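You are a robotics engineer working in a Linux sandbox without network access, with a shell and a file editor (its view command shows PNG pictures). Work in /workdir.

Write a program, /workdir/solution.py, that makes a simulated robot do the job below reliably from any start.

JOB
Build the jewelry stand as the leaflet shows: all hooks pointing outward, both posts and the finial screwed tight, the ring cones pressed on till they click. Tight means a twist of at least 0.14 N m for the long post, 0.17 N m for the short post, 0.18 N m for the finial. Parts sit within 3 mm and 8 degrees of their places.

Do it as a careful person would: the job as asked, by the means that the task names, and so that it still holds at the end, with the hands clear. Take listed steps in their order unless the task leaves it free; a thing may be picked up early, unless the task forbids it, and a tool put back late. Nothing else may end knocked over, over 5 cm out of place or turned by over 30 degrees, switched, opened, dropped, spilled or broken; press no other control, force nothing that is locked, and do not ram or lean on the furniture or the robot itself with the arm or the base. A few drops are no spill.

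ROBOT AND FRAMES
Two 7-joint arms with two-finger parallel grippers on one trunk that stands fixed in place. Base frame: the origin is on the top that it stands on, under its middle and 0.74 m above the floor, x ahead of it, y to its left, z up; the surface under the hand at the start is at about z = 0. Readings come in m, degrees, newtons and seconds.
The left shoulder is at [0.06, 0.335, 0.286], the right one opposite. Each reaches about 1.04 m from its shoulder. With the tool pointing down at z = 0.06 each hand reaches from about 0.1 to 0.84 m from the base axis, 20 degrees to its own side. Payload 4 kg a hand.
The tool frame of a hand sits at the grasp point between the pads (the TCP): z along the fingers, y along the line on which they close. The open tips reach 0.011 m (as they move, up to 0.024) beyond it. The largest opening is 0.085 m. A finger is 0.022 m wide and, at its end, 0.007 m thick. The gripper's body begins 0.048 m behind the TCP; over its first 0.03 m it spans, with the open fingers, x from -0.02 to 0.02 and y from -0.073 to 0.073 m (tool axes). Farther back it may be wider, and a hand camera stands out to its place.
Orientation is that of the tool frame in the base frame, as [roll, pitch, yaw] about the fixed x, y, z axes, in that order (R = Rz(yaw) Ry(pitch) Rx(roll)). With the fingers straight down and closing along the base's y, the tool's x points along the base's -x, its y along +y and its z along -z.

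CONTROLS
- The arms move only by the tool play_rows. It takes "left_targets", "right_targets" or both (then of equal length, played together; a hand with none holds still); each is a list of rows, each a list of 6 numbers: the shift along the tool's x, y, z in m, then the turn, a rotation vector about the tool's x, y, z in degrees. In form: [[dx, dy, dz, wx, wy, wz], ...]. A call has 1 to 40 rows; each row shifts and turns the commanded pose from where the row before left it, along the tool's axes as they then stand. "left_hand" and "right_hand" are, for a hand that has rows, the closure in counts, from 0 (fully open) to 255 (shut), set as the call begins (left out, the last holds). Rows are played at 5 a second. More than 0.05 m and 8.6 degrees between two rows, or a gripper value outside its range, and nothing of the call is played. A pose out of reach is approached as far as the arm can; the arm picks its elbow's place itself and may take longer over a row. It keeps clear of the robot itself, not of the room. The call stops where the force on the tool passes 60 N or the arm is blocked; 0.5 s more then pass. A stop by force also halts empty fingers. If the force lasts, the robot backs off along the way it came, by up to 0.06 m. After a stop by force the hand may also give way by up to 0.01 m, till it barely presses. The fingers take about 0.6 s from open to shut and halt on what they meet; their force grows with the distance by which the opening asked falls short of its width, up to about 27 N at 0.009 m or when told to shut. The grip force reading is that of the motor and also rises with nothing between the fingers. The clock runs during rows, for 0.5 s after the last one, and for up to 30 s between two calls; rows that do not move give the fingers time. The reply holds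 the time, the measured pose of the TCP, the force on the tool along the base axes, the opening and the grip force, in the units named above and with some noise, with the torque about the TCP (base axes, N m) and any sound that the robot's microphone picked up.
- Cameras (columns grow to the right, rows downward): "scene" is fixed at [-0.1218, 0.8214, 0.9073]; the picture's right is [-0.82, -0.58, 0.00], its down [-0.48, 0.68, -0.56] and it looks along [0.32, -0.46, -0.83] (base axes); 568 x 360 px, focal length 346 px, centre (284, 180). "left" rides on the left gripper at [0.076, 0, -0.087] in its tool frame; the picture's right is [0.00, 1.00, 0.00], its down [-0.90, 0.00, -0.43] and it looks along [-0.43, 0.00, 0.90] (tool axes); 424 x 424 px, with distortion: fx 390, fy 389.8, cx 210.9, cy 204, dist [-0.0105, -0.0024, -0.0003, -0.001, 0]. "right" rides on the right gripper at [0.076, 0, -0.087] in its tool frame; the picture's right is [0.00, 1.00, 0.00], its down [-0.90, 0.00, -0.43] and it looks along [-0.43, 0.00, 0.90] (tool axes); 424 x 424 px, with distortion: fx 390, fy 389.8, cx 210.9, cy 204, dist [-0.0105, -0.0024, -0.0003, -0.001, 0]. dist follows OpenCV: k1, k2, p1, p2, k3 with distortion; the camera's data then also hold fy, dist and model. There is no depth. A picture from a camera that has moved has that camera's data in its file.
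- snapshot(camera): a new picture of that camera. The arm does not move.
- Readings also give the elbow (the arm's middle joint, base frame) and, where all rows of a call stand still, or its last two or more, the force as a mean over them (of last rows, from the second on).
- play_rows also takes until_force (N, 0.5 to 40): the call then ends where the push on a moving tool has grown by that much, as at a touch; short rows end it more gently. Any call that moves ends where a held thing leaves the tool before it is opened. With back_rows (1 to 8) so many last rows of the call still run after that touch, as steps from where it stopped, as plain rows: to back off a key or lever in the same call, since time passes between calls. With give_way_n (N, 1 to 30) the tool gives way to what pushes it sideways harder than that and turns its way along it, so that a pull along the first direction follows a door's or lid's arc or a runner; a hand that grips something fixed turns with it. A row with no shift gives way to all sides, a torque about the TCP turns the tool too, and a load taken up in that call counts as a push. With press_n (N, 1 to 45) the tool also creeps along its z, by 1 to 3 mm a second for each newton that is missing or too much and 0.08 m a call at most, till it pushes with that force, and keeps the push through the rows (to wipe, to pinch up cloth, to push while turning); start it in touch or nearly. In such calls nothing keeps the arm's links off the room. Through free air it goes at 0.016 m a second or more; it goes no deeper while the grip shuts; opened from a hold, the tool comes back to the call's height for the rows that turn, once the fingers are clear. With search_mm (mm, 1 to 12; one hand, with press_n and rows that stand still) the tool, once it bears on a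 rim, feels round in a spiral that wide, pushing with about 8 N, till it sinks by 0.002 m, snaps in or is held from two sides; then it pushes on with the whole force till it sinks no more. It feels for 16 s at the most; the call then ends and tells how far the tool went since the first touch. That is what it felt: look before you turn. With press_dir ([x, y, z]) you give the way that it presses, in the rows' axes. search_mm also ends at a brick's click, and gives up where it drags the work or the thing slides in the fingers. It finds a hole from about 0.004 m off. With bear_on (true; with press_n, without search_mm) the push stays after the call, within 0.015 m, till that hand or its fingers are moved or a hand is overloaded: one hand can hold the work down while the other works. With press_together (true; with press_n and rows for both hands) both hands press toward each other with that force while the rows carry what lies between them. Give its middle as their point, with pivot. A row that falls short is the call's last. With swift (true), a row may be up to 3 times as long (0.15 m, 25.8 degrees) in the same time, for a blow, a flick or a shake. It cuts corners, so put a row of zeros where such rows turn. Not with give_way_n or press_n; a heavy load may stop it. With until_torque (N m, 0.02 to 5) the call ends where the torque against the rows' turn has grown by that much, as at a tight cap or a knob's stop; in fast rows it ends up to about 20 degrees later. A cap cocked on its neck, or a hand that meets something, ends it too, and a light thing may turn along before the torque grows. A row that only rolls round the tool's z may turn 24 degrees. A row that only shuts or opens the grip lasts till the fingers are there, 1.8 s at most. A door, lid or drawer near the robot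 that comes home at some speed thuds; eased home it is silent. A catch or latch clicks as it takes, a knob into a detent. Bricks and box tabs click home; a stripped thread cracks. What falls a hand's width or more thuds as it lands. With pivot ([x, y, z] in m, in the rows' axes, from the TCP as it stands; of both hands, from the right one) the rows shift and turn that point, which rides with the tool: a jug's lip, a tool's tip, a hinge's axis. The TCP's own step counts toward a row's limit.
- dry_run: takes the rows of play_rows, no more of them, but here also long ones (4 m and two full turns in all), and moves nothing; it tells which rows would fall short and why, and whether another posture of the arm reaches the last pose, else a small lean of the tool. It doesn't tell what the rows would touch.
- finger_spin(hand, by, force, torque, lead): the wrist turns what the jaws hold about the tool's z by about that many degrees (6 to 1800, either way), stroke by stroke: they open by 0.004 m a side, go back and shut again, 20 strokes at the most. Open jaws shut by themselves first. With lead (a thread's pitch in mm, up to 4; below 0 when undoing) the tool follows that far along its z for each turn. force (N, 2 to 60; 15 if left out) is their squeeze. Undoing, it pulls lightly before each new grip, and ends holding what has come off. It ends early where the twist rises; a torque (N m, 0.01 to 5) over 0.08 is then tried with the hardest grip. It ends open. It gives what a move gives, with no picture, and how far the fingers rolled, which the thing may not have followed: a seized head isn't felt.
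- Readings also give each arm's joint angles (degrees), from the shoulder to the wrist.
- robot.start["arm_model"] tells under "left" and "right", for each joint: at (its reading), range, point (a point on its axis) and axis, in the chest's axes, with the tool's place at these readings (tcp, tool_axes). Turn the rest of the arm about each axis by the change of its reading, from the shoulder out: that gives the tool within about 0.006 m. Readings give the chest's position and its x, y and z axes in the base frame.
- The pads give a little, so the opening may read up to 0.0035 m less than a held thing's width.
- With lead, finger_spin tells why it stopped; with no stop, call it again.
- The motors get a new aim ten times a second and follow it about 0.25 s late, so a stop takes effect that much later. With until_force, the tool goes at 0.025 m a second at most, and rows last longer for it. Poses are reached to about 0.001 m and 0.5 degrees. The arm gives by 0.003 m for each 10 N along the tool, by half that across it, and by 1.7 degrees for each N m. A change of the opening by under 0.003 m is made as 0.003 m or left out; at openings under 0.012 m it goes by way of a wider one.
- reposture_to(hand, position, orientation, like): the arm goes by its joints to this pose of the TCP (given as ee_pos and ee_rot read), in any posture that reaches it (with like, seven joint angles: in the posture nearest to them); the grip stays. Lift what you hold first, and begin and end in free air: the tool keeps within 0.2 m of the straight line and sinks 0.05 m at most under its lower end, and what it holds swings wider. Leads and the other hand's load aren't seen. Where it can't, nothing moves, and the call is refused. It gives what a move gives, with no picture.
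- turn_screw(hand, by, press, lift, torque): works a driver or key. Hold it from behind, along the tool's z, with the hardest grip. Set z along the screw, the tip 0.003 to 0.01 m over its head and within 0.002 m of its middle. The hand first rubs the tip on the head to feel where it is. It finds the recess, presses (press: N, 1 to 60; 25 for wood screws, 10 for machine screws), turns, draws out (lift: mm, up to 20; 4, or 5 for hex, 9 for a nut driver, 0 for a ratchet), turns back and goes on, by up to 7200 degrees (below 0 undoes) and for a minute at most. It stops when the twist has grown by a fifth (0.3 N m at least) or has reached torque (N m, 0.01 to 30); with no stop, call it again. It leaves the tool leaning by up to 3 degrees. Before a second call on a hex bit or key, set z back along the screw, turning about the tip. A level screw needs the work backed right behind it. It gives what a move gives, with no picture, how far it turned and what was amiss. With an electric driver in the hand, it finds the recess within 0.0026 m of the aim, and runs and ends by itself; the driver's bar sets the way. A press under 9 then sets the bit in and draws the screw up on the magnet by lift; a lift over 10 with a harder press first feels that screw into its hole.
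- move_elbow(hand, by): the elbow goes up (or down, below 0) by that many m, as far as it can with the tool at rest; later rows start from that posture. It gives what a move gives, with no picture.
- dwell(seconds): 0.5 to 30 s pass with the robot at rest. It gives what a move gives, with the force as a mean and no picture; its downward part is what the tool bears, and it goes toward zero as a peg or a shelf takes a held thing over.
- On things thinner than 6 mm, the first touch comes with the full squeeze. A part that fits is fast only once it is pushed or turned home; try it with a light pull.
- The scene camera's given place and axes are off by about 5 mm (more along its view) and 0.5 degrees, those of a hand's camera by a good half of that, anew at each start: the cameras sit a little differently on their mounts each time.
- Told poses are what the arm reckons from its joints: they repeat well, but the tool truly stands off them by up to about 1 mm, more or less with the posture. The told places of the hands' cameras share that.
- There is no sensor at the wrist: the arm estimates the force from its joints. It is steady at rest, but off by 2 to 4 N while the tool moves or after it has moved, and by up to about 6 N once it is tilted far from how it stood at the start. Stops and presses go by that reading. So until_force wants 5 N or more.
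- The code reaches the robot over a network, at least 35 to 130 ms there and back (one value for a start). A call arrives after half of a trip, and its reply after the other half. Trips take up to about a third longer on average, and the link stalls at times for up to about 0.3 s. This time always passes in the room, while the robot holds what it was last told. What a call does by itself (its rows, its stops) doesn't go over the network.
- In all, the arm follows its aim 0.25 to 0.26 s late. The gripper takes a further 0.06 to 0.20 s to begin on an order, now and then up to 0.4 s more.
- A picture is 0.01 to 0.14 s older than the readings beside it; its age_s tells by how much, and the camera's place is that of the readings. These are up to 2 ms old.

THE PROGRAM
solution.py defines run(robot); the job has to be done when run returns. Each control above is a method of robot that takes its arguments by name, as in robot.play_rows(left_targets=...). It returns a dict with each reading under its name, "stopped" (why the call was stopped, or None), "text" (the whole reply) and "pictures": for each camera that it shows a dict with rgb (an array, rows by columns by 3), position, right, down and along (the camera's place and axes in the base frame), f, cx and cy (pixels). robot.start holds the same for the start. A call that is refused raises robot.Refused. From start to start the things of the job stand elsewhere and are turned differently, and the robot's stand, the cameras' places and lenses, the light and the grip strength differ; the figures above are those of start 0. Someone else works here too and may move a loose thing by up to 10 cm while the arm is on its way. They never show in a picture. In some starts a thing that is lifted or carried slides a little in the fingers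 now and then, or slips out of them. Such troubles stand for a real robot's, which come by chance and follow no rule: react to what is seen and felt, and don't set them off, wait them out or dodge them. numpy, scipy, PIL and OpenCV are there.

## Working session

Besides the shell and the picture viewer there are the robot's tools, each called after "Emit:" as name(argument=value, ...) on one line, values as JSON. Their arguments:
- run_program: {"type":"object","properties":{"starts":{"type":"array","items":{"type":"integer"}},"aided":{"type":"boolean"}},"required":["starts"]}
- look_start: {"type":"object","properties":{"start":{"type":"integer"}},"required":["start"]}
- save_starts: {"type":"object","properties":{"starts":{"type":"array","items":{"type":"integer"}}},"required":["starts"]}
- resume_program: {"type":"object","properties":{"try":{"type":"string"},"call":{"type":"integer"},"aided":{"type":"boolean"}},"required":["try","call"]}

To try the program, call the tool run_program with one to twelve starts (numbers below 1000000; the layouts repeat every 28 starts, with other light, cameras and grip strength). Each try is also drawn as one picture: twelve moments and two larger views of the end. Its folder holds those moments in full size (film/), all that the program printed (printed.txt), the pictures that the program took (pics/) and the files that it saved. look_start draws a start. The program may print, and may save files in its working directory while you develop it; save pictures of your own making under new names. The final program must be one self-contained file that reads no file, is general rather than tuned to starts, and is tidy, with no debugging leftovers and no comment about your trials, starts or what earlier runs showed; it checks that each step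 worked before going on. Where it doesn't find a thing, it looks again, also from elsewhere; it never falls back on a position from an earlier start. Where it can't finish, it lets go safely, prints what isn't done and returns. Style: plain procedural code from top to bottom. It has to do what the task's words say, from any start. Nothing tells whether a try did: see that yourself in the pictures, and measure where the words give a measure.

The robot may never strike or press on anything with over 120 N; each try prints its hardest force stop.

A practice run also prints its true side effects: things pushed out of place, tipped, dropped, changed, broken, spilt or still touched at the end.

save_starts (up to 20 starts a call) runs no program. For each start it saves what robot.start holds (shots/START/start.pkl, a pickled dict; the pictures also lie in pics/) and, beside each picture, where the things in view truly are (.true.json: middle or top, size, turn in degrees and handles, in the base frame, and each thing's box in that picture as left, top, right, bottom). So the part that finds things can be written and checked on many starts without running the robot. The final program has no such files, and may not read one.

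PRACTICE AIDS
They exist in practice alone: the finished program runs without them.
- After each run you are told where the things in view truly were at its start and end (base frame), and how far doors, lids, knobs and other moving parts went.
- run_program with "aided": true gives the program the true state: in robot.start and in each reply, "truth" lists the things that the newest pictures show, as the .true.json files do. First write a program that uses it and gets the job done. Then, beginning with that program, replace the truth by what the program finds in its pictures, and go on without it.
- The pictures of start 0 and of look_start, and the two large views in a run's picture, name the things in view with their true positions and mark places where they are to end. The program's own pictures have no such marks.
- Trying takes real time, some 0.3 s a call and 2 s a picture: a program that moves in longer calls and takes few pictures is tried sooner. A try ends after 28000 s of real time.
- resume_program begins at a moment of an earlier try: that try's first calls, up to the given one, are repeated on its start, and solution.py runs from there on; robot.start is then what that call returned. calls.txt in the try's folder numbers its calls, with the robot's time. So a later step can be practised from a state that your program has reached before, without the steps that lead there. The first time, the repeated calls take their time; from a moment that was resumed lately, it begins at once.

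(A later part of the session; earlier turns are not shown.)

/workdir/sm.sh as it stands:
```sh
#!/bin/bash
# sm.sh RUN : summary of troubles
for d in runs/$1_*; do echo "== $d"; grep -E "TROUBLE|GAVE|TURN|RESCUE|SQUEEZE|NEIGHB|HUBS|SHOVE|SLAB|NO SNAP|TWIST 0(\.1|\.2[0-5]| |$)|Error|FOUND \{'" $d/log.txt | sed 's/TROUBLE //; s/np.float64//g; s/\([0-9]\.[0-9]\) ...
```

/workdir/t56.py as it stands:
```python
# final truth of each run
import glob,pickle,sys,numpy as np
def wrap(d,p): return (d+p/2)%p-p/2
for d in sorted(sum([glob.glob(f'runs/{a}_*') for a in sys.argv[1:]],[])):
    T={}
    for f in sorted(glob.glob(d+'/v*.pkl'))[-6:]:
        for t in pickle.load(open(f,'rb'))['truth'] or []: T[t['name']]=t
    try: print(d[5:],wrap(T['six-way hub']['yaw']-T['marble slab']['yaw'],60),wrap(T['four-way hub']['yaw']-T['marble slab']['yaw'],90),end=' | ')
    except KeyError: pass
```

Emit:
run_program(starts=[65,1016,1018,1071,1004,1057,1019,1039,1065,1012,1009,1073], aided=true)

```text
start 65: the program ran to its end; ended at 1960 s after 734 calls; force stops 0; side effects: none; picture: runs/039_start65/film.png
truly, at the start (base frame, m): marble slab middle [0.29, -0.15, 0.016], turned -90.0 degrees; earring dish middle [0.193, 0.08, 0.013], turned -102.0 degrees; six-way hub middle [0.462, -0.349, 0.013], turned 40.0 degrees; long hook middle [0.34, -0.601, 0.009], turned -103.0 degrees; long hook middle [0.421, -0.469, 0.007], turned 25.0 degrees; long hook middle [0.255, -0.459, 0.007], turned 93.0 degrees; long hook middle [0.229, -0.341, 0.007], turned 112.0 degrees; long hook middle [0.179, -0.651, 0.007], turned 87.0 degrees; long hook middle [0.064, -0.458, 0.007], turned 76.0 degrees; four-way hub middle [0.449, 0.092, 0.013], turned 98.0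 degrees; ring cone middle [0.098, -0.539, 0.008], turned -76.0 degrees; ring cone middle [0.395, -0.541, 0.008], turned 137.0 degrees; ring cone middle [0.501, -0.553, 0.008], turned -95.0 degrees; long post middle [0.393, -0.19, 0.054], turned -106.0 degrees; short post middle [0.083, 0.007, 0.013], turned -95.0 degrees; finial middle [0.461, -0.146, 0.014], turned -80.0 degrees
truly, at the end (base frame, m): marble slab middle [0.29, -0.149, 0.016], turned -90.0 degrees; earring dish middle [0.263, -0.041, 0.031], turned -153.0 degrees; two-sided mirror middle [0.336, -0.049, 0.059], turned -90.0 degrees; six-way hub middle [0.291, -0.149, 0.101], turned 91.0 degrees; long hook middle [0.233, -0.117, 0.108], turned 151.0 degrees; long hook middle [0.349, -0.182, 0.106], turned -29.0 degrees; long hook middle [0.235, -0.183, 0.108], turned -148.0 degrees; long hook middle [0.291, -0.083, 0.108], turned 89.0 degrees; long hook middle [0.347, -0.115, 0.108], turned 31.0 degrees; long hook middle [0.291, -0.216, 0.106], turned -89.0 degrees; four-way hub middle [0.29, -0.149, 0.167], turned -86.0 degrees; short hook middle [0.294, -0.204, 0.174], turned -86.0 degrees; short hook middle [0.346, -0.145, 0.174], turned 4.0 degrees; short hook middle [0.286, -0.093, 0.174], turned 95.0 degrees; short hook middle [0.235, -0.153, 0.174], turned -174.0 degrees; ring cone middle [0.25, -0.239, 0.047], turned -61.0 degrees
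[] 1960 3062

start 1016: the program ran to its end; ended at 1878 s after 670 calls; force stops 0; side effects: none; picture: runs/039_start1016/film.png
truly, at the start (base frame, m): marble slab middle [0.29, -0.25, 0.016], turned -90.0 degrees; earring dish middle [0.129, -0.09, 0.013], turned -11.0 degrees; two-sided mirror middle [0.346, -0.03, 0.041], turned -94.0 degrees; six-way hub middle [0.576, -0.48, 0.013], turned -87.0 degrees; long hook middle [0.133, -0.675, 0.007], turned 175.0 degrees; long hook middle [0.247, -0.473, 0.009], turned 61.0 degrees; long hook middle [0.515, -0.695, 0.007], turned 24.0 degrees; long hook middle [0.45, -0.391, 0.007], turned 76.0 degrees; long hook middle [0.136, -0.501, 0.007], turned -73.0 degrees; four-way hub middle [0.461, -0.015, 0.013], turned -8.0 degrees; short hook middle [0.378, 0.154, 0.007], turned 157.0 degrees; short hook middle [0.153, 0.209, 0.007], turned 104.0 degrees; short hook middle [0.188, 0.112, 0.007], turned 55.0 degrees; short hook middle [0.128, -0.002, 0.007], turned 51.0 degrees; ring cone middle [0.158, -0.384, 0.008], turned -152.0 degrees; ring cone middle [0.412, -0.558, 0.008], turned 36.0 degrees
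truly, at the end (base frame, m): marble slab middle [0.289, -0.249, 0.016], turned -90.0 degrees; earring dish middle [0.261, -0.141, 0.031], turned -101.0 degrees; two-sided mirror middle [0.335, -0.15, 0.059], turned -90.0 degrees; six-way hub middle [0.289, -0.25, 0.101], turned -29.0 degrees; long hook middle [0.346, -0.215, 0.106], turned 31.0 degrees; long hook middle [0.288, -0.183, 0.106], turned 91.0 degrees; long hook middle [0.232, -0.284, 0.106], turned -149.0 degrees; long hook middle [0.232, -0.218, 0.108], turned 151.0 degrees; long hook middle [0.347, -0.282, 0.108], turned -29.0 degrees; long hook middle [0.29, -0.317, 0.106], turned -89.0 degrees; four-way hub middle [0.289, -0.25, 0.167], turned 4.0 degrees; short hook middle [0.286, -0.194, 0.174], turned 94.0 degrees; short hook middle [0.345, -0.246, 0.174], turned 4.0 degrees; short hook middle [0.293, -0.305, 0.174], turned -87.0 degrees; short hook middle [0.233, -0.254, 0.174], turned -176.0 degrees; ring cone middle [0.249, -0.339, 0.047], turned 100.0 degrees
[] 1878 2911

start 1018: the program ran to its end; ended at 2445 s after 961 calls; force stops 0; side effects: none; picture: runs/039_start1018/film.png
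truly, at the start (base frame, m): marble slab middle [0.24, 0.0, 0.016], turned -90.0 degrees; earring dish middle [0.536, 0.275, 0.013], turned -109.0 degrees; two-sided mirror middle [0.216, 0.224, 0.041], turned -81.0 degrees; six-way hub middle [0.416, -0.305, 0.013], turned -85.0 degrees; long hook middle [0.454, 0.114, 0.007], turned 75.0 degrees; long hook middle [0.304, -0.335, 0.007], turned -84.0 degrees; long hook middle [0.193, -0.241, 0.007], turned 113.0 degrees; long hook middle [0.24, -0.502, 0.007], turned -105.0 degrees; long hook middle [0.182, -0.391, 0.007], turned 121.0 degrees; four-way hub middle [0.415, 0.215, 0.013], turned -90.0 degrees; short hook middle [0.358, 0.133, 0.007], turned -67.0 degrees; ring cone middle [0.4, -0.015, 0.008], turned -47.0 degrees; ring cone middle [0.39, -0.19, 0.008], turned 131.0 degrees; ring cone middle [0.404, -0.42, 0.008], turned -54.0 degrees; long post middle [0.408, -0.066, 0.054], turned -86.0 degrees; short post middle [0.32, 0.404, 0.013], turned 85.0 degrees
truly, at the end (base frame, m): marble slab middle [0.24, 0.0, 0.016], turned -90.0 degrees; earring dish middle [0.212, 0.108, 0.031], turned -138.0 degrees; two-sided mirror middle [0.286, 0.1, 0.059], turned -90.0 degrees; six-way hub middle [0.24, 0.001, 0.101], turned -30.0 degrees; long hook middle [0.298, -0.033, 0.106], turned -30.0 degrees; long hook middle [0.182, -0.032, 0.108], turned -150.0 degrees; long hook middle [0.183, 0.034, 0.108], turned 149.0 degrees; long hook middle [0.241, 0.067, 0.108], turned 89.0 degrees; long hook middle [0.298, 0.033, 0.108], turned 29.0 degrees; long hook middle [0.239, -0.066, 0.106], turned -90.0 degrees; four-way hub middle [0.24, 0.001, 0.167], turned -174.0 degrees; short hook middle [0.245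, -0.055, 0.174], turned -85.0 degrees; short hook middle [0.184, -0.005, 0.174], turned -175.0 degrees; short hook middle [0.295, 0.006, 0.174], turned 5.0 degrees; short hook middle [0.233, 0.056, 0.174], turned 96.0 degrees; ring cone middle [0.2, -0.09, 0.047], turned -45.0 degrees
['finial'] 2445 3988

start 1071: the program ran to its end; ended at 2029 s after 744 calls; force stops 0; side effects: none; picture: runs/039_start1071/film.png
truly, at the start (base frame, m): marble slab middle [0.24, 0.1, 0.016], turned -90.0 degrees; earring dish middle [0.067, 0.477, 0.013], turned -144.0 degrees; two-sided mirror middle [0.428, 0.22, 0.041], turned -71.0 degrees; six-way hub middle [0.458, -0.256, 0.013], turned 73.0 degrees; long hook middle [0.179, -0.362, 0.007], turned -100.0 degrees; long hook middle [0.189, -0.445, 0.007], turned -157.0 degrees; long hook middle [0.351, -0.306, 0.007], turned -100.0 degrees; long hook middle [0.512, -0.153, 0.007], turned -54.0 degrees; long hook middle [0.115, -0.109, 0.007], turned -178.0 degrees; long hook middle [0.368, -0.378, 0.007], turned -73.0 degrees; four-way hub middle [0.508, 0.469, 0.013], turned -72.0 degrees; short hook middle [0.347, 0.465, 0.007], turned 156.0 degrees; short hook middle [0.346, 0.365, 0.007], turned -146.0 degrees; short hook middle [0.263, 0.3, 0.007], turned -69.0 degrees; ring cone middle [0.369, -0.089, 0.008], turned -30.0 degrees; long post middle [0.348, 0.041, 0.054], turned -74.0 degrees
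truly, at the end (base frame, m): marble slab middle [0.24, 0.1, 0.016], turned -90.0 degrees; earring dish middle [0.212, 0.208, 0.031], turned 55.0 degrees; six-way hub middle [0.24, 0.1, 0.101], turned 151.0 degrees; long hook middle [0.183, 0.065, 0.106], turned -149.0 degrees; long hook middle [0.241, 0.034, 0.108], turned -89.0 degrees; long hook middle [0.183, 0.132, 0.108], turned 150.0 degrees; long hook middle [0.298, 0.067, 0.107], turned -29.0 degrees; four-way hub middle [0.24, 0.1, 0.167], turned -179.0 degrees; short hook middle [0.296, 0.102, 0.174], turned 1.0 degrees; short hook middle [0.239, 0.156, 0.174], turned 90.0 degrees; short hook middle [0.24, 0.045, 0.174], turned -90.0 degrees; short hook middle [0.184, 0.099, 0.174], turned -179.0 degrees; ring cone middle [0.2, 0.01, 0.047], turned -70.0 degrees; ring cone middle [0.24, -0.025, 0.047], turned -155.0 degrees; ring cone middle [0.28, 0.01, 0.047], turned 88.0 degrees; long post middle [0.24, 0.1, 0.072], turned -96.0 degrees
[] 2029 3084

start 1004: the program ran to its end; ended at 1958 s after 716 calls; force stops 0; side effects: none; picture: runs/039_start1004/film.png
truly, at the start (base frame, m): marble slab middle [0.29, -0.35, 0.016], turned -90.0 degrees; earring dish middle [0.45, 0.056, 0.013], turned 162.0 degrees; two-sided mirror middle [0.369, -0.134, 0.041], turned -109.0 degrees; six-way hub middle [0.448, -0.662, 0.013], turned 72.0 degrees; long hook middle [0.28, -0.596, 0.005], turned -64.0 degrees; long hook middle [0.265, -0.704, 0.007], turned -65.0 degrees; long hook middle [0.091, -0.781, 0.007], turned -151.0 degrees; long hook middle [0.082, -0.491, 0.007], turned 168.0 degrees; long hook middle [0.381, -0.792, 0.007], turned -123.0 degrees; long hook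 middle [0.035, -0.653, 0.007], turned 174.0 degrees; short hook middle [0.3, 0.177, 0.007], turned 76.0 degrees; short hook middle [0.364, -0.05, 0.007], turned 23.0 degrees; short hook middle [0.261, -0.021, 0.02], turned 19.0 degrees; ring cone middle [0.421, -0.261, 0.008], turned 38.0 degrees; ring cone middle [0.165, -0.411, 0.008], turned 107.0 degrees; ring cone middle [0.132, -0.65, 0.008], turned 89.0 degrees
truly, at the end (base frame, m): marble slab middle [0.29, -0.35, 0.016], turned -90.0 degrees; earring dish middle [0.262, -0.242, 0.031], turned 131.0 degrees; two-sided mirror middle [0.336, -0.249, 0.059], turned -90.0 degrees; six-way hub middle [0.291, -0.35, 0.101], turned -150.0 degrees; long hook middle [0.233, -0.383, 0.108], turned -151.0 degrees; long hook middle [0.234, -0.316, 0.108], turned 149.0 degrees; long hook middle [0.29, -0.416, 0.108], turned -91.0 degrees; long hook middle [0.349, -0.317, 0.106], turned 30.0 degrees; long hook middle [0.348, -0.384, 0.106], turned -30.0 degrees; four-way hub middle [0.29, -0.349, 0.167], turned -94.0 degrees; short hook middle [0.286, -0.405, 0.174], turned -94.0 degrees; short hook middle [0.346, -0.353, 0.174], turned -2.0 degrees; short hook middle [0.294, -0.294, 0.174], turned 87.0 degrees; short hook middle [0.234, -0.346, 0.174], turned 179.0 degrees; ring cone middle [0.29, -0.475, 0.047], turned 90.0 degrees; ring cone middle [0.25, -0.44, 0.047], turned 39.0 degrees
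[] 1958 3004

start 1057: the program ran to its end; ended at 2009 s after 759 calls; force stops 0; side effects: none; picture: runs/039_start1057/film.png
truly, at the start (base frame, m): marble slab middle [0.214, -0.065, 0.016], turned 94.0 degrees; two-sided mirror middle [0.353, 0.101, 0.041], turned -78.0 degrees; six-way hub middle [0.55, -0.439, 0.013], turned -108.0 degrees; long hook middle [0.265, -0.262, 0.007], turned 11.0 degrees; long hook middle [0.203, -0.463, 0.007], turned -6.0 degrees; long hook middle [0.295, -0.56, 0.007], turned 97.0 degrees; long hook middle [0.243, -0.653, 0.007], turned 172.0 degrees; long hook middle [0.406, -0.476, 0.007], turned 120.0 degrees; long hook middle [0.165, -0.311, 0.007], turned -157.0 degrees; four-way hub middle [0.448, -0.071, 0.013], turned -49.0 degrees; short hook middle [0.402, 0.174, 0.007], turned 179.0 degrees; short hook middle [0.478, 0.181, 0.007], turned 52.0 degrees; ring cone middle [0.425, -0.377, 0.008], turned 141.0 degrees; ring cone middle [0.521, -0.55, 0.008], turned 45.0 degrees; ring cone middle [0.104, -0.474, 0.008], turned 152.0 degrees; long post middle [0.457, -0.249, 0.054], turned -83.0 degrees
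truly, at the end (base frame, m): marble slab middle [0.214, -0.065, 0.016], turned 94.0 degrees; earring dish middle [0.249, -0.171, 0.031], turned 87.0 degrees; two-sided mirror middle [0.175, -0.168, 0.059], turned -86.0 degrees; six-way hub middle [0.214, -0.065, 0.101], turned -25.0 degrees; long hook middle [0.22, -0.13, 0.108], turned -84.0 degrees; long hook middle [0.269, -0.026, 0.106], turned 35.0 degrees; long hook middle [0.154, -0.037, 0.106], turned 155.0 degrees; long hook middle [0.273, -0.093, 0.108], turned -25.0 degrees; long hook middle [0.16, -0.103, 0.106], turned -145.0 degrees; long hook middle [0.208, 0.002, 0.106], turned 95.0 degrees; four-way hub middle [0.214, -0.065, 0.167], turned 0.0 degrees; short hook middle [0.215, -0.121, 0.174], turned -90.0 degrees; short hook middle [0.159, -0.065, 0.174], turned -180.0 degrees; short hook middle [0.214, -0.009, 0.174], turned 89.0 degrees; short hook middle [0.27, -0.064, 0.174], turned 0.0 degrees; ring cone middle [0.249, 0.027, 0.047], turned -155.0 degrees
[] 2010 3045

start 1019: the program ran to its end; ended at 1898 s after 715 calls; force stops 0; side effects: none; picture: runs/039_start1019/film.png
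truly, at the start (base frame, m): marble slab middle [0.31, -0.055, 0.016], turned -90.0 degrees; earring dish middle [0.147, 0.089, 0.013], turned 34.0 degrees; two-sided mirror middle [0.284, 0.17, 0.041], turned -97.0 degrees; six-way hub middle [0.457, -0.293, 0.013], turned -93.0 degrees; long hook middle [0.126, -0.188, 0.007], turned -55.0 degrees; long hook middle [0.508, -0.519, 0.007], turned 175.0 degrees; long hook middle [0.193, -0.164, 0.007], turned 100.0 degrees; long hook middle [0.487, -0.198, 0.007], turned 177.0 degrees; long hook middle [0.504, -0.406, 0.007], turned 89.0 degrees; long hook middle [0.325, -0.589, 0.007], turned 44.0 degrees; four-way hub middle [0.464, -0.026, 0.013], turned -174.0 degrees; short hook middle [0.366, 0.445, 0.007], turned 14.0 degrees; short hook middle [0.433, 0.312, 0.007], turned -121.0 degrees; short hook middle [0.568, 0.169, 0.007], turned 132.0 degrees; ring cone middle [0.488, -0.119, 0.008], turned -123.0 degrees; ring cone middle [0.372, -0.297, 0.008], turned 88.0 degrees
truly, at the end (base frame, m): marble slab middle [0.309, -0.055, 0.016], turned -90.0 degrees; earring dish middle [0.281, 0.053, 0.031], turned 23.0 degrees; two-sided mirror middle [0.355, 0.045, 0.059], turned -90.0 degrees; six-way hub middle [0.309, -0.054, 0.101], turned -90.0 degrees; long hook middle [0.251, -0.088, 0.106], turned -150.0 degrees; long hook middle [0.309, -0.12, 0.108], turned -91.0 degrees; long hook middle [0.31, 0.012, 0.106], turned 90.0 degrees; long hook middle [0.367, -0.021, 0.106], turned 30.0 degrees; long hook middle [0.253, -0.021, 0.108], turned 149.0 degrees; four-way hub middle [0.309, -0.054, 0.167], turned -180.0 degrees; short hook middle [0.31, 0.001, 0.174], turned 89.0 degrees; short hook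 middle [0.365, -0.054, 0.174], turned 0.0 degrees; short hook middle [0.309, -0.111, 0.174], turned -93.0 degrees; short hook middle [0.254, -0.055, 0.174], turned -179.0 degrees; ring cone middle [0.31, -0.18, 0.047], turned -79.0 degrees; ring cone middle [0.35, -0.145, 0.047], turned 20.0 degrees
[] 1898 2885

start 1039: the program ran to its end; ended at 2304 s after 817 calls; force stops 0; side effects: none; picture: runs/039_start1039/film.png
truly, at the start (base frame, m): marble slab middle [0.356, 0.068, 0.016], turned 4.0 degrees; two-sided mirror middle [0.362, 0.272, 0.041], turned -105.0 degrees; six-way hub middle [0.463, -0.167, 0.013], turned -87.0 degrees; long hook middle [0.494, -0.311, 0.007], turned 73.0 degrees; long hook middle [0.234, -0.397, 0.007], turned -74.0 degrees; long hook middle [0.553, -0.224, 0.007], turned 1.0 degrees; long hook middle [0.353, -0.316, 0.007], turned 2.0 degrees; long hook middle [0.108, -0.073, 0.007], turned 103.0 degrees; long hook middle [0.361, -0.237, 0.009], turned -49.0 degrees; four-way hub middle [0.543, 0.358, 0.013], turned -173.0 degrees; short hook middle [0.401, 0.527, 0.007], turned 156.0 degrees; short hook middle [0.143, 0.03, 0.007], turned -130.0 degrees; short hook middle [0.259, 0.534, 0.007], turned -148.0 degrees; short hook middle [0.39, 0.421, 0.007], turned -161.0 degrees; ring cone middle [0.153, -0.2, 0.008], turned 178.0 degrees; ring cone middle [0.176, -0.301, 0.008], turned -121.0 degrees
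truly, at the end (base frame, m): marble slab middle [0.356, 0.068, 0.016], turned 4.0 degrees; earring dish middle [0.25, 0.033, 0.031], turned -167.0 degrees; two-sided mirror middle [0.253, 0.108, 0.059], turned -176.0 degrees; six-way hub middle [0.356, 0.067, 0.101], turned -56.0 degrees; long hook middle [0.29, 0.062, 0.106], turned -176.0 degrees; long hook middle [0.319, 0.122, 0.108], turned 124.0 degrees; long hook middle [0.384, 0.127, 0.108], turned 66.0 degrees; long hook middle [0.328, 0.008, 0.108], turned -116.0 degrees; long hook middle [0.394, 0.013, 0.108], turned -55.0 degrees; long hook middle [0.422, 0.072, 0.108], turned 3.0 degrees; four-way hub middle [0.355, 0.067, 0.167], turned 5.0 degrees; short hook middle [0.411, 0.07, 0.174], turned 0.0 degrees; short hook middle [0.3, 0.063, 0.174], turned -176.0 degrees; short hook middle [0.351, 0.123, 0.174], turned 93.0 degrees; short hook middle [0.36, 0.012, 0.174], turned -85.0 degrees; ring cone middle [0.448, 0.033, 0.047], turned 116.0 degrees
[] 2304 3537

start 1065: the program ran to its end; ended at 1941 s after 676 calls; force stops 0; side effects: none; picture: runs/039_start1065/film.png
truly, at the start (base frame, m): marble slab middle [0.29, 0.25, 0.016], turned -90.0 degrees; earring dish middle [0.422, 0.292, 0.013], turned -12.0 degrees; two-sided mirror middle [0.361, 0.459, 0.041], turned -99.0 degrees; six-way hub middle [0.453, 0.01, 0.013], turned -70.0 degrees; long hook middle [0.158, 0.261, 0.007], turned 105.0 degrees; long hook middle [0.366, -0.278, 0.007], turned 108.0 degrees; long hook middle [0.311, -0.017, 0.02], turned -163.0 degrees; long hook middle [0.118, 0.034, 0.007], turned 159.0 degrees; long hook middle [0.365, -0.107, 0.007], turned 93.0 degrees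; four-way hub middle [0.53, 0.572, 0.013], turned -84.0 degrees; short hook middle [0.356, 0.575, 0.007], turned 151.0 degrees; short hook middle [0.435, 0.563, 0.007], turned -145.0 degrees; short hook middle [0.379, 0.693, 0.007], turned -169.0 degrees; ring cone middle [0.486, 0.211, 0.008], turned 154.0 degrees; ring cone middle [0.056, 0.207, 0.008], turned 7.0 degrees; ring cone middle [0.504, -0.115, 0.008], turned 113.0 degrees
truly, at the end (base frame, m): marble slab middle [0.29, 0.25, 0.016], turned -90.0 degrees; earring dish middle [0.261, 0.358, 0.031], turned -2.0 degrees; two-sided mirror middle [0.335, 0.35, 0.059], turned -90.0 degrees; six-way hub middle [0.29, 0.251, 0.101], turned -28.0 degrees; long hook middle [0.347, 0.286, 0.106], turned 32.0 degrees; long hook middle [0.293, 0.185, 0.108], turned -86.0 degrees; long hook middle [0.235, 0.215, 0.108], turned -144.0 degrees; long hook middle [0.288, 0.317, 0.108], turned 91.0 degrees; long hook middle [0.232, 0.282, 0.108], turned 150.0 degrees; long hook middle [0.349, 0.219, 0.106], turned -28.0 degrees; four-way hub middle [0.29, 0.25, 0.167], turned -90.0 degrees; short hook middle [0.346, 0.25, 0.174], turned 0.0 degrees; short hook middle [0.289, 0.306, 0.174], turned 91.0 degrees; short hook middle [0.234, 0.25, 0.174], turned 180.0 degrees; short hook middle [0.29, 0.194, 0.174], turned -90.0 degrees; ring cone middle [0.29, 0.125, 0.047], turned -49.0 degrees
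[] 1941 2882

start 1012: the program ran to its end; ended at 1944 s after 730 calls; force stops 0; side effects: none; picture: runs/039_start1012/film.png
truly, at the start (base frame, m): marble slab middle [0.29, 0.25, 0.016], turned -90.0 degrees; earring dish middle [0.129, 0.426, 0.013], turned -31.0 degrees; two-sided mirror middle [0.378, 0.497, 0.041], turned -56.0 degrees; six-way hub middle [0.187, -0.007, 0.013], turned -119.0 degrees; long hook middle [0.408, 0.041, 0.007], turned -22.0 degrees; long hook middle [0.405, -0.098, 0.007], turned -122.0 degrees; long hook middle [0.55, -0.05, 0.007], turned 61.0 degrees; long hook middle [0.266, -0.069, 0.005], turned 98.0 degrees; long hook middle [0.187, -0.229, 0.007], turned 97.0 degrees; four-way hub middle [0.446, 0.385, 0.013], turned 94.0 degrees; short hook middle [0.359, 0.613, 0.007], turned -98.0 degrees; short hook middle [0.484, 0.526, 0.007], turned -15.0 degrees; short hook middle [0.129, 0.651, 0.007], turned 52.0 degrees; short hook middle [0.16, 0.33, 0.007], turned -85.0 degrees; ring cone middle [0.468, 0.179, 0.008], turned 158.0 degrees; ring cone middle [0.429, -0.184, 0.008], turned -39.0 degrees
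truly, at the end (base frame, m): marble slab middle [0.291, 0.25, 0.016], turned -90.0 degrees; earring dish middle [0.263, 0.358, 0.031], turned -1.0 degrees; two-sided mirror middle [0.337, 0.35, 0.059], turned 90.0 degrees; six-way hub middle [0.291, 0.251, 0.101], turned -88.0 degrees; long hook middle [0.234, 0.216, 0.108], turned -150.0 degrees; long hook middle [0.349, 0.22, 0.108], turned -28.0 degrees; long hook middle [0.232, 0.282, 0.106], turned 152.0 degrees; long hook middle [0.348, 0.286, 0.106], turned 32.0 degrees; long hook middle [0.288, 0.316, 0.108], turned 92.0 degrees; long hook middle [0.292, 0.185, 0.108], turned -89.0 degrees; four-way hub middle [0.291, 0.25, 0.167], turned 90.0 degrees; short hook middle [0.235, 0.249, 0.174], turned -179.0 degrees; short hook middle [0.291, 0.194, 0.174], turned -91.0 degrees; short hook middle [0.347, 0.25, 0.174], turned 0.0 degrees; short hook middle [0.292, 0.306, 0.174], turned 88.0 degrees; ring cone middle [0.331, 0.16, 0.047], turned -88.0 degrees
[] 1944 3047

start 1009: the program ran to its end; ended at 2048 s after 755 calls; force stops 0; side effects: none; picture: runs/039_start1009/film.png
truly, at the start (base frame, m): marble slab middle [0.29, 0.25, 0.016], turned -90.0 degrees; earring dish middle [0.422, 0.292, 0.013], turned -12.0 degrees; two-sided mirror middle [0.361, 0.458, 0.041], turned -99.0 degrees; six-way hub middle [0.453, 0.01, 0.013], turned -70.0 degrees; long hook middle [0.166, -0.244, 0.007], turned -89.0 degrees; long hook middle [0.158, 0.261, 0.007], turned 105.0 degrees; long hook middle [0.311, -0.018, 0.02], turned -163.0 degrees; long hook middle [0.118, 0.034, 0.007], turned 159.0 degrees; long hook middle [0.365, -0.107, 0.007], turned 93.0 degrees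; four-way hub middle [0.531, 0.571, 0.013], turned -84.0 degrees; short hook middle [0.357, 0.574, 0.007], turned 151.0 degrees; short hook middle [0.435, 0.562, 0.007], turned -145.0 degrees; short hook middle [0.38, 0.693, 0.007], turned -169.0 degrees; ring cone middle [0.486, 0.211, 0.008], turned 154.0 degrees; ring cone middle [0.056, 0.207, 0.008], turned 7.0 degrees; ring cone middle [0.504, -0.115, 0.008], turned 113.0 degrees
truly, at the end (base frame, m): marble slab middle [0.29, 0.25, 0.016], turned -90.0 degrees; earring dish middle [0.262, 0.358, 0.031], turned -4.0 degrees; two-sided mirror middle [0.336, 0.35, 0.059], turned -90.0 degrees; six-way hub middle [0.29, 0.25, 0.101], turned -32.0 degrees; long hook middle [0.346, 0.215, 0.106], turned -33.0 degrees; long hook middle [0.232, 0.219, 0.108], turned -152.0 degrees; long hook middle [0.233, 0.286, 0.106], turned 147.0 degrees; long hook middle [0.292, 0.317, 0.106], turned 88.0 degrees; long hook middle [0.349, 0.282, 0.106], turned 28.0 degrees; long hook middle [0.287, 0.184, 0.106], turned -92.0 degrees; four-way hub middle [0.29, 0.25, 0.167], turned -87.0 degrees; short hook middle [0.235, 0.247, 0.174], turned -179.0 degrees; short hook middle [0.346, 0.252, 0.174], turned 0.0 degrees; short hook middle [0.288, 0.306, 0.174], turned 92.0 degrees; short hook middle [0.293, 0.194, 0.174], turned -88.0 degrees; ring cone middle [0.29, 0.125, 0.047], turned -22.0 degrees
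[] 2048 3070

start 1073: the program ran to its end; ended at 1910 s after 698 calls; force stops 0; side effects: none; picture: runs/039_start1073/film.png
truly, at the start (base frame, m): marble slab middle [0.29, -0.15, 0.016], turned -90.0 degrees; earring dish middle [0.193, 0.08, 0.013], turned -102.0 degrees; two-sided mirror middle [0.308, 0.07, 0.041], turned -62.0 degrees; six-way hub middle [0.462, -0.349, 0.013], turned 40.0 degrees; long hook middle [0.34, -0.601, 0.009], turned -103.0 degrees; long hook middle [0.421, -0.469, 0.007], turned 25.0 degrees; long hook middle [0.255, -0.459, 0.007], turned 93.0 degrees; long hook middle [0.229, -0.341, 0.007], turned 112.0 degrees; long hook middle [0.179, -0.651, 0.007], turned 87.0 degrees; long hook middle [0.064, -0.458, 0.007], turned 76.0 degrees; four-way hub middle [0.449, 0.092, 0.013], turned 98.0 degrees; short hook middle [0.368, 0.213, 0.007], turned -63.0 degrees; short hook middle [0.18, 0.005, 0.007], turned -108.0 degrees; short hook middle [0.138, -0.212, 0.007], turned 42.0 degrees; ring cone middle [0.098, -0.539, 0.008], turned -76.0 degrees; ring cone middle [0.395, -0.541, 0.008], turned 137.0 degrees
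truly, at the end (base frame, m): marble slab middle [0.29, -0.15, 0.016], turned -90.0 degrees; earring dish middle [0.262, -0.042, 0.031], turned -152.0 degrees; two-sided mirror middle [0.336, -0.05, 0.059], turned -90.0 degrees; six-way hub middle [0.29, -0.149, 0.101], turned -30.0 degrees; long hook middle [0.233, -0.117, 0.108], turned 151.0 degrees; long hook middle [0.348, -0.183, 0.106], turned -30.0 degrees; long hook middle [0.348, -0.116, 0.106], turned 30.0 degrees; long hook middle [0.29, -0.083, 0.108], turned 90.0 degrees; long hook middle [0.233, -0.184, 0.106], turned -149.0 degrees; long hook middle [0.291, -0.215, 0.108], turned -90.0 degrees; four-way hub middle [0.29, -0.15, 0.167], turned 90.0 degrees; short hook middle [0.29, -0.206, 0.174], turned -92.0 degrees; short hook middle [0.346, -0.15, 0.174], turned 0.0 degrees; short hook middle [0.29, -0.094, 0.174], turned 90.0 degrees; short hook middle [0.235, -0.149, 0.174], turned 179.0 degrees; ring cone middle [0.25, -0.24, 0.047], turned 102.0 degrees
[] 1910 2927
```

```bash
cd /workdir && W=700 ./sm.sh 039 2>&1 | head -120
```

```text
== runs/039_start1004
113 RESCUE short post [ 0.4 -0.3  0.0] 364.7 17.2 | 151 RESCUE cone [ 0.1 -0.4  0.0] 541.9 11.2 | 175 RESCUE finial [ 0.1 -0.3  0.0] inf 143.2 | 722 there was no way to fit a six-way hub | 722 SQUEEZE six-way hub 638.3 | 758 there was no way to fit a six-way hub | 1629 TURN 5.8 | 1953 HUBS [(0.8), (4.1)] | 

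== runs/039_start1009
73 RESCUE long hook [0.165  0.2 0.007 ] 711.355 19.2 | 734 long hook was not gripped well | 748 long hook is not where it was | 994 there was no way to fit a long hook | 1013 SQUEEZE long hook 885.9 | 1058 long hook does not look as expected | 1076 long hook slipped out of fingers | 1146 TURN 4.0 | 1607 short hook lies otherwise than expected | 1639 TURN 7.2 | 1686 finial slipped out of fingers | 1718 finial does not look as expected | 2041 HUBS [(-2.3), (2.0)] | 

== runs/039_start1012
63 RESCUE short hook [0.1 0.3 0.007 ] 759.1 186.6 | 314 cone is not where it was | 1043 TURN 3.1 | 1469 short hook was not gripped well | 1553 short hook does not look as expected | 1631 TURN 9.651 | 1938 HUBS [(0.0), (-1.4)] | 

== runs/039_start1016
65 RESCUE long hook [ 0.173  -0.2  0.007 ] 698.6 5.4 | 1041 TURN -7.4 | 1408 short hook does not look as expected | 1433 short hook sits badly in fingers | 1547 TURN 5.5 | 1872 HUBS [(-3.3), (0.3)] | 

== runs/039_start1018
1437 left arm finds no clear way | 1796 TURN 5.2 | 1825 there was no way to fit a finial | 1825 SQUEEZE finial 90.1 | 1857 right arm finds no clear way | 1870 there was no way to fit a finial | 1955 a finial was missing | 1973 there was no way to fit a finial | 2057 a finial was missing | 2065 there was no way to fit a finial | 2065 SQUEEZE finial 99.5 | 2092 finial was not gripped well | 2102 there was no way to fit a finial | 2203 a finial was missing | 2218 there was no way to fit a finial | 2218 SQUEEZE finial 89.2 | 2252 right arm finds no clear way | 2259 there was no way to fit a finial | 2334 a finial was missing | 2345 there was no way to fit a finial | 2439 a finial was missing | 2

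== runs/039_start1019
838 long hook slipped out of fingers | 1343 short hook slipped out of fingers | 1586 TURN 4.446 | 1890 HUBS [(0.2), (1.5)] | 

== runs/039_start1039
770 long hook slipped out of fingers | 1001 there was no way to fit a long hook | 1120 SQUEEZE long hook 799.1 | 1166 there was no way to fit a long hook | 1221 TURN -35.3 | 1272 there was no way to fit a long hook | 1276 SQUEEZE long hook 268.1 | 1325 there was no way to fit a long hook | 1402 TURN 25.8 | 1483 short post slipped out of fingers | 1486 there was no way to fit a short post | 1498 short post slipped and hangs in fingers | 1721 short hook slipped out of fingers | 1954 TURN 2.9 | 2018 finial slipped out of fingers | 2297 HUBS [(-0.7), (0.3)] | 

== runs/039_start1057
1018 TURN 3.8 | 1542 short hook lies otherwise than expected | 1696 TURN 5.5 | 1999 HUBS [(2.9), (-3.5)] | 

== runs/039_start1065
75 RESCUE long hook [0.1 0.234  0.007 ] 688.2 19.2 | 901 there was no way to fit a long hook | 901 SQUEEZE long hook 802.7 | 948 long hook does not look as expected | 985 TURN 7.7 | 1404 short hook was not gripped well | 1545 short hook does not look as expected | 1584 TURN 8.5 | 1935 HUBS [(-0.1), (-2.4)] | 

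== runs/039_start1071
168 dish slipped out of fingers | 343 cone is not where it was | 445 cone slipped out of fingers | 538 long post slipped and hangs in fingers | 925 long hook slipped out of fingers | 1142 long hook sits badly in fingers | 1196 TURN -11.7 | 1694 TURN 5.2 | 2022 HUBS [(-1.1), (-0.2)] | 

== runs/039_start1073
923 there was no way to fit a long hook | 923 SQUEEZE long hook 360.8 | 949 there was no way to fit a long hook | 975 TURN 1.5 | 1460 short hook does not look as expected | 1557 short hook lies otherwise than expected | 1598 TURN 5.9 | 1903 HUBS [(0.4), (-0.6)] | 

== runs/039_start65
400 cone is not where it was | 941 there was no way to fit a long hook | 1003 TURN -3.9 | 1645 TURN 9.176 | 1953 HUBS [(-3.9), (-0.4)] | 
```

```bash
cd /workdir && wc -l src/*.py && cat sm.sh lg.sh b.sh && python t56.py 031 032 039
```

```text
    53 src/DEV.py
    62 src/DEVOLD_motion.py
    26 src/T_a.py
    20 src/T_b.py
    14 src/T_m.py
    17 src/T_survey.py
   100 src/a_base.py
   130 src/b_shapes.py
   212 src/c_pictures.py
   134 src/d_room.py
   240 src/e_motion.py
   182 src/f_finding.py
   174 src/g_survey.py
   260 src/h_grasps.py
   264 src/i_handling.py
   415 src/j_building.py
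    59 src/k_run.py
  2362 total
#!/bin/bash
# sm.sh RUN : summary of troubles
for d in runs/$1_*; do echo "== $d"; grep -E "TROUBLE|GAVE|TURN|RESCUE|SQUEEZE|NEIGHB|HUBS|SHOVE|SLAB|NO SNAP|TWIST 0(\.1|\.2[0-5]| |$)|Error|FOUND \{'" $d/log.txt | sed 's/TROUBLE //; s/np.float64//g; s/\([0-9]\.[0-9]\)[0-9]\{3,\}/\1/g; s/^ *\([0-9]*\)\.[0-9]/\1/; s/the //g' | cut -c1-90 | awk '{k=$2 $3 $4 $5 $6 $7; if(k!=p)printf "%s | ",$0; p=k}' | cut -c1-${W:-900}; echo; done
#!/bin/bash
# lg.sh RUN t0 t1 [all]
awk -v a=$2 -v b=$3 '$1+0>=a && $1+0<=b' runs/$1/log.txt | if [ -z "$4" ]; then grep -vE "^ *[0-9.]+   #[0-9]+ (play|repo)|CHECKPOINT seat| at \[| gripped | stand | hub [0-9]"; else cat; fi | cut -c1-${W:-190}
#!/bin/bash
# b.sh test-file 'python lines appended'
cd /workdir; ./build.sh src/DEV.py src/T_$1.py; shift; for l in "$@"; do echo "$l" >> solution.py; done
031_start56 0.0 0.0 | 031_start57 1.0 1.0 | 031_start58 2.0 -1.0 | 031_start59 0.0 0.0 | 031_start60 1.0 0.0 | 031_start61 0.0 3.0 | 031_start62 -2.0 -2.0 | 031_start63 1.0 1.0 | 031_start75 2.0 3.0 | 031_start76 -1.0 0.0 | 032_start64 -1.0 -1.0 | 032_start66 2.0 2.0 | 032_start67 -1.0 -1.0 | 032_start68 0.0 -1.0 | 032_start69 1.0 1.0 | 032_start70 2.0 -1.0 | 032_start71 -1.0 1.0 | 032_start72 1.0 1.0 | 032_start73 0.0 -2.0 | 032_start74 -2.0 -1.0 | 032_start77 -1.0 -2.0 | 039_start1004 0.0 -4.0 | 039_start1009 -2.0 3.0 | 039_start1012 2.0 0.0 | 039_start1016 1.0 4.0 | 039_start1018 0.0 6.0 | 039_start1019 0.0 0.0 | 039_start1039 0.0 1.0 | 039_start1057 1.0 -4.0 | 039_start1065 2.0 0.0 | 039_start1071 1.0 1.0 | 039_start1073 0.0 0.0 | 039_start65 1.0 4.0 | 
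```

```bash
cd /workdir && ./lg.sh 039_start1018 0 120 | head -40; ./lg.sh 039_start1018 1790 2270 | head -120
```

```text
   16.5   #3 picture 1 left
   19.1   #5 picture 2 left
   21.8   #7 picture 3 left
   24.3   #9 picture 4 left
   29.9   #11 picture 5 left
   32.4   #13 picture 6 left
   41.3   #16 picture 7 left
   48.2   #19 picture 8 left
   49.4   #21 picture 9 left
   50.8   #23 picture 10 left
   60.8   #27 picture 11 right
   63.4   #29 picture 12 right
   70.2   #31 picture 13 right
   73.8   #33 picture 14 right
   78.7   #35 picture 15 right
   81.1   #37 picture 16 right
   88.2   #40 picture 17 right
   89.6   #42 picture 18 right
   91.1   #44 picture 19 right
 1793.6   #686 picture 112 right
 1793.6 sits short hook 0.8421 stuck 0.7968 [0.0006 0.0005 0.0011] 1.7769
 1793.6 CHECKPOINT finial 686
 1796.7   #688 picture 113 right
 1796.7 sits short hook 0.8734 stuck 0.8313 [ 0.0003 -0.      0.0025] 1.4277
 1796.7 sits short hook 0.75 stuck 0.875 [-0.0002 -0.      0.0033] 0.908
 1796.7 sits short hook 0.7391 stuck 0.7273 [-0.0001  0.0004  0.0021] 0.9182
 1796.7 sits short hook 0.8103 stuck 0.8214 [0.0008 0.0005 0.001 ] 2.8858
 1796.7 ALIGN 5.2573
 1796.7 TURN 5.2573
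 1800.0   #690 picture 114 right
 1806.0   #694 picture 115 right
 1807.6   #696 picture 116 right
 1813.0   #700 picture 117 right
 1813.0 CHECKPOINT finial 700
 1818.0   #702 picture 118 right
 1818.0 sits short hook 0.9028 stuck 0.8732 [ 0.0004 -0.0005  0.0016] 1.8312
 1818.0 sits short hook 0.8082 stuck 0.8714 [ 0.0005 -0.0004  0.0014] 3.6218
 1818.0 sits short hook 0.7234 stuck 0.8125 [ 0.0004 -0.0003  0.0056] 1.9091
 1818.0 sits short hook 0.875 stuck 0.8864 [0.0006 0.0004 0.0018] 1.342
 1818.0 ALIGN 0.2346
 1818.0 CHECKPOINT finial 702
 1825.1   #704 picture 119 right
 1825.1 TROUBLE there was no way to fit a finial
 1825.1 CHECKPOINT finial 704
 1825.1 SQUEEZE finial 90.1311
 1844.1   REFUSED reposture_to [0.131 0.102 0.097] [ 80.  65.  -0.  54.  -1. 106.  -2.] from [77. 43. -1. 70. -2. 95. -8.] reposture_to was refused: it found no way there; nothing moved
 1845.5   REFUSED reposture_to [0.131 0.102 0.097] [ 80.  65.  -0.  54.  -1. 106.  -2.] from [ 78.  54.  -2.  62.  -1. 100.  -6.] reposture_to was refused: it found no way there; nothing mov
 1846.6   REFUSED reposture_to [0.131 0.102 0.097] [ 80.  65.  -0.  54.  -1. 106.  -2.] from [ 78.  60.  -2.  58.   0. 104.  -4.] reposture_to was refused: it found no way there; nothing mov
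 1847.7   REFUSED reposture_to [0.131 0.102 0.097] [ 80.  65.  -0.  54.  -1. 106.  -2.] from [ 78.  62.  -3.  56.   0. 105.  -3.] reposture_to was refused: it found no way there; nothing mov
 1847.7 travel reposture_to was refused: it found no way there; nothing moved
 1848.8   REFUSED reposture_to [0.131 0.102 0.097] [ 80.  65.  -0.  54.  -1. 106.  -2.] from [ 79.  62.  -1.  54.  -1. 107.  -2.] reposture_to was refused: it found no way there; nothing mov
 1849.8   REFUSED reposture_to [0.131 0.102 0.097] [ 80.  65.  -0.  54.  -1. 106.  -2.] from [ 79.  64.  -1.  54.  -1. 107.  -2.] reposture_to was refused: it found no way there; nothing mov
 1850.7   REFUSED reposture_to [0.131 0.102 0.097] [ 80.  65.  -0.  54.  -1. 106.  -2.] from [ 79.  64.  -1.  54.  -1. 107.  -2.] reposture_to was refused: it found no way there; nothing mov
 1851.8   REFUSED reposture_to [0.131 0.102 0.097] [ 80.  65.  -0.  54.  -1. 106.  -2.] from [ 79.  64.  -1.  54.  -1. 106.  -2.] reposture_to was refused: it found no way there; nothing mov
 1851.8 travel reposture_to was refused: it found no way there; nothing moved
 1854.5   REFUSED reposture_to [0.131 0.102 0.097] [ 80.  65.  -0.  54.  -1. 106.  -2.] from [ 79.  63.  -1.  54.  -1. 108.  -2.] reposture_to was refused: it found no way there; nothing mov
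 1855.5   REFUSED reposture_to [0.131 0.102 0.097] [ 80.  65.  -0.  54.  -1. 106.  -2.] from [ 79.  64.  -1.  54.  -1. 107.  -2.] reposture_to was refused: it found no way there; nothing mov
 1856.5   REFUSED reposture_to [0.131 0.102 0.097] [ 80.  65.  -0.  54.  -1. 106.  -2.] from [ 79.  64.  -1.  54.  -1. 106.  -2.] reposture_to was refused: it found no way there; nothing mov
 1857.4   REFUSED reposture_to [0.131 0.102 0.097] [ 80.  65.  -0.  54.  -1. 106.  -2.] from [ 79.  64.  -1.  54.  -0. 106.  -2.] reposture_to was refused: it found no way there; nothing mov
 1857.4 travel reposture_to was refused: it found no way there; nothing moved
 1857.4 TROUBLE the right arm finds no clear way
 1857.4 CHECKPOINT finial 718
 1870.5   #721 picture 120 right
 1870.5 TROUBLE there was no way to fit a finial
 1870.5 CHECKPOINT finial 721
 1902.2   #725 picture 121 left
 1904.8   #727 picture 122 left
 1907.9   #729 picture 123 left
 1910.9   #731 picture 124 left
 1919.2   #734 picture 125 left
 1921.8   #736 picture 126 left
 1927.5   #738 picture 127 left
 1936.2   #741 picture 128 right
 1938.8   #743 picture 129 right
 1944.4   #745 picture 130 right
 1948.0   #747 picture 131 right
 1953.0   #749 picture 132 right
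 1955.5   #751 picture 133 right
 1955.5 TROUBLE a finial was missing
 1955.5 CHECKPOINT finial 751
 1973.9   #756 picture 134 left
 1973.9 TROUBLE there was no way to fit a finial
 1973.9 CHECKPOINT finial 756
 1998.7   #759 picture 135 left
 2001.7   #761 picture 136 left
 2005.3   #763 picture 137 left
 2010.9   #765 picture 138 left
 2013.9   #767 picture 139 left
 2021.1   #770 picture 140 left
 2024.8   #772 picture 141 left
 2031.4   #775 picture 142 right
 2034.0   #777 picture 143 right
 2037.1   #779 picture 144 right
 2042.6   #781 picture 145 right
 2045.5   #783 picture 146 right
 2053.2   #786 picture 147 right
 2057.5   #788 picture 148 right
 2057.5 TROUBLE a finial was missing
 2057.5 CHECKPOINT finial 788
 2065.4   #790 picture 149 right
 2065.4 TROUBLE there was no way to fit a finial
 2065.4 CHECKPOINT finial 790
 2065.4 SQUEEZE finial 99.5836
 2086.1   #793 picture 150 right
 2086.1 spot finial 0.9042 1.0 [0.1112 0.0072 0.0135]
 2092.7 CHECKPOINT finial 798
 2102.6   #802 picture 151 right
 2102.6 TROUBLE there was no way to fit a finial
 2102.6 CHECKPOINT finial 802
 2135.5   #808 picture 152 left
 2138.1   #810 picture 153 left
 2140.7   #812 picture 154 left
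 2143.3   #814 picture 155 left
 2149.7   #816 picture 156 left
 2152.3   #818 picture 157 left
 2158.6   #820 picture 158 left
 2166.2   #823 picture 159 left
 2174.9   #826 picture 160 right
 2177.5   #828 picture 161 right
 2180.1   #830 picture 162 right
 2188.4   #833 picture 163 right
 2192.8   #835 picture 164 right
 2203.3   #838 picture 165 right
 2203.3 TROUBLE a finial was missing
 2203.3 CHECKPOINT finial 838
 2218.7   #843 picture 166 right
 2218.7 TROUBLE there was no way to fit a finial
 2218.7 CHECKPOINT finial 843
 2218.7 SQUEEZE finial 89.2594
 2238.5   REFUSED reposture_to [0.131 0.102 0.097] [ 80.  65.  -0.  54.  -1. 107.  -1.] from [ 76.  35.  -2.  81.  -0.  86. -59.] reposture_to was refused: it found no way there; nothing mov
 2240.8   REFUSED reposture_to [0.131 0.102 0.097] [ 80.  65.  -0.  54.  -1. 107.  -1.] from [ 77.  50.  -2.  68.   0.  96. -31.] reposture_to was refused: it found no way there; nothing mov
 2242.4   REFUSED reposture_to [0.131 0.102 0.097] [ 80.  65.  -0.  54.  -1. 107.  -1.] from [ 78.  57.  -2.  61.  -0. 101. -16.] reposture_to was refused: it found no way there; nothing mov
 2243.7   REFUSED reposture_to [0.131 0.102 0.097] [ 80.  65.  -0.  54.  -1. 107.  -1.] from [ 78.  61.  -2.  57.   0. 104. -10.] reposture_to was refused: it found no way there; nothing mov
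 2243.7 travel reposture_to was refused: it found no way there; nothing moved
 2245.1   REFUSED reposture_to [0.131 0.102 0.097] [ 80.  65.  -0.  54.  -1. 107.  -1.] from [ 78.  63.  -3.  56.   1. 105.  -6.] reposture_to was refused: it found no way there; nothing mov
 2246.1   REFUSED reposture_to [0.131 0.102 0.097] [ 80.  65.  -0.  54.  -1. 107.  -1.] from [ 78.  64.  -3.  55.   1. 106.  -5.] reposture_to was refused: it found no way there; nothing mov
 2247.1   REFUSED reposture_to [0.131 0.102 0.097] [ 80.  65.  -0.  54.  -1. 107.  -1.] from [ 78.  64.  -4.  54.   1. 106.  -4.] reposture_to was refused: it found no way there; nothing mov
 2248.1   REFUSED reposture_to [0.131 0.102 0.097] [ 80.  65.  -0.  54.  -1. 107.  -1.] from [ 78.  65.  -4.  54.   1. 106.  -4.] reposture_to was refused: it found no way there; nothing mov
 2248.1 travel reposture_to was refused: it found no way there; nothing moved
```

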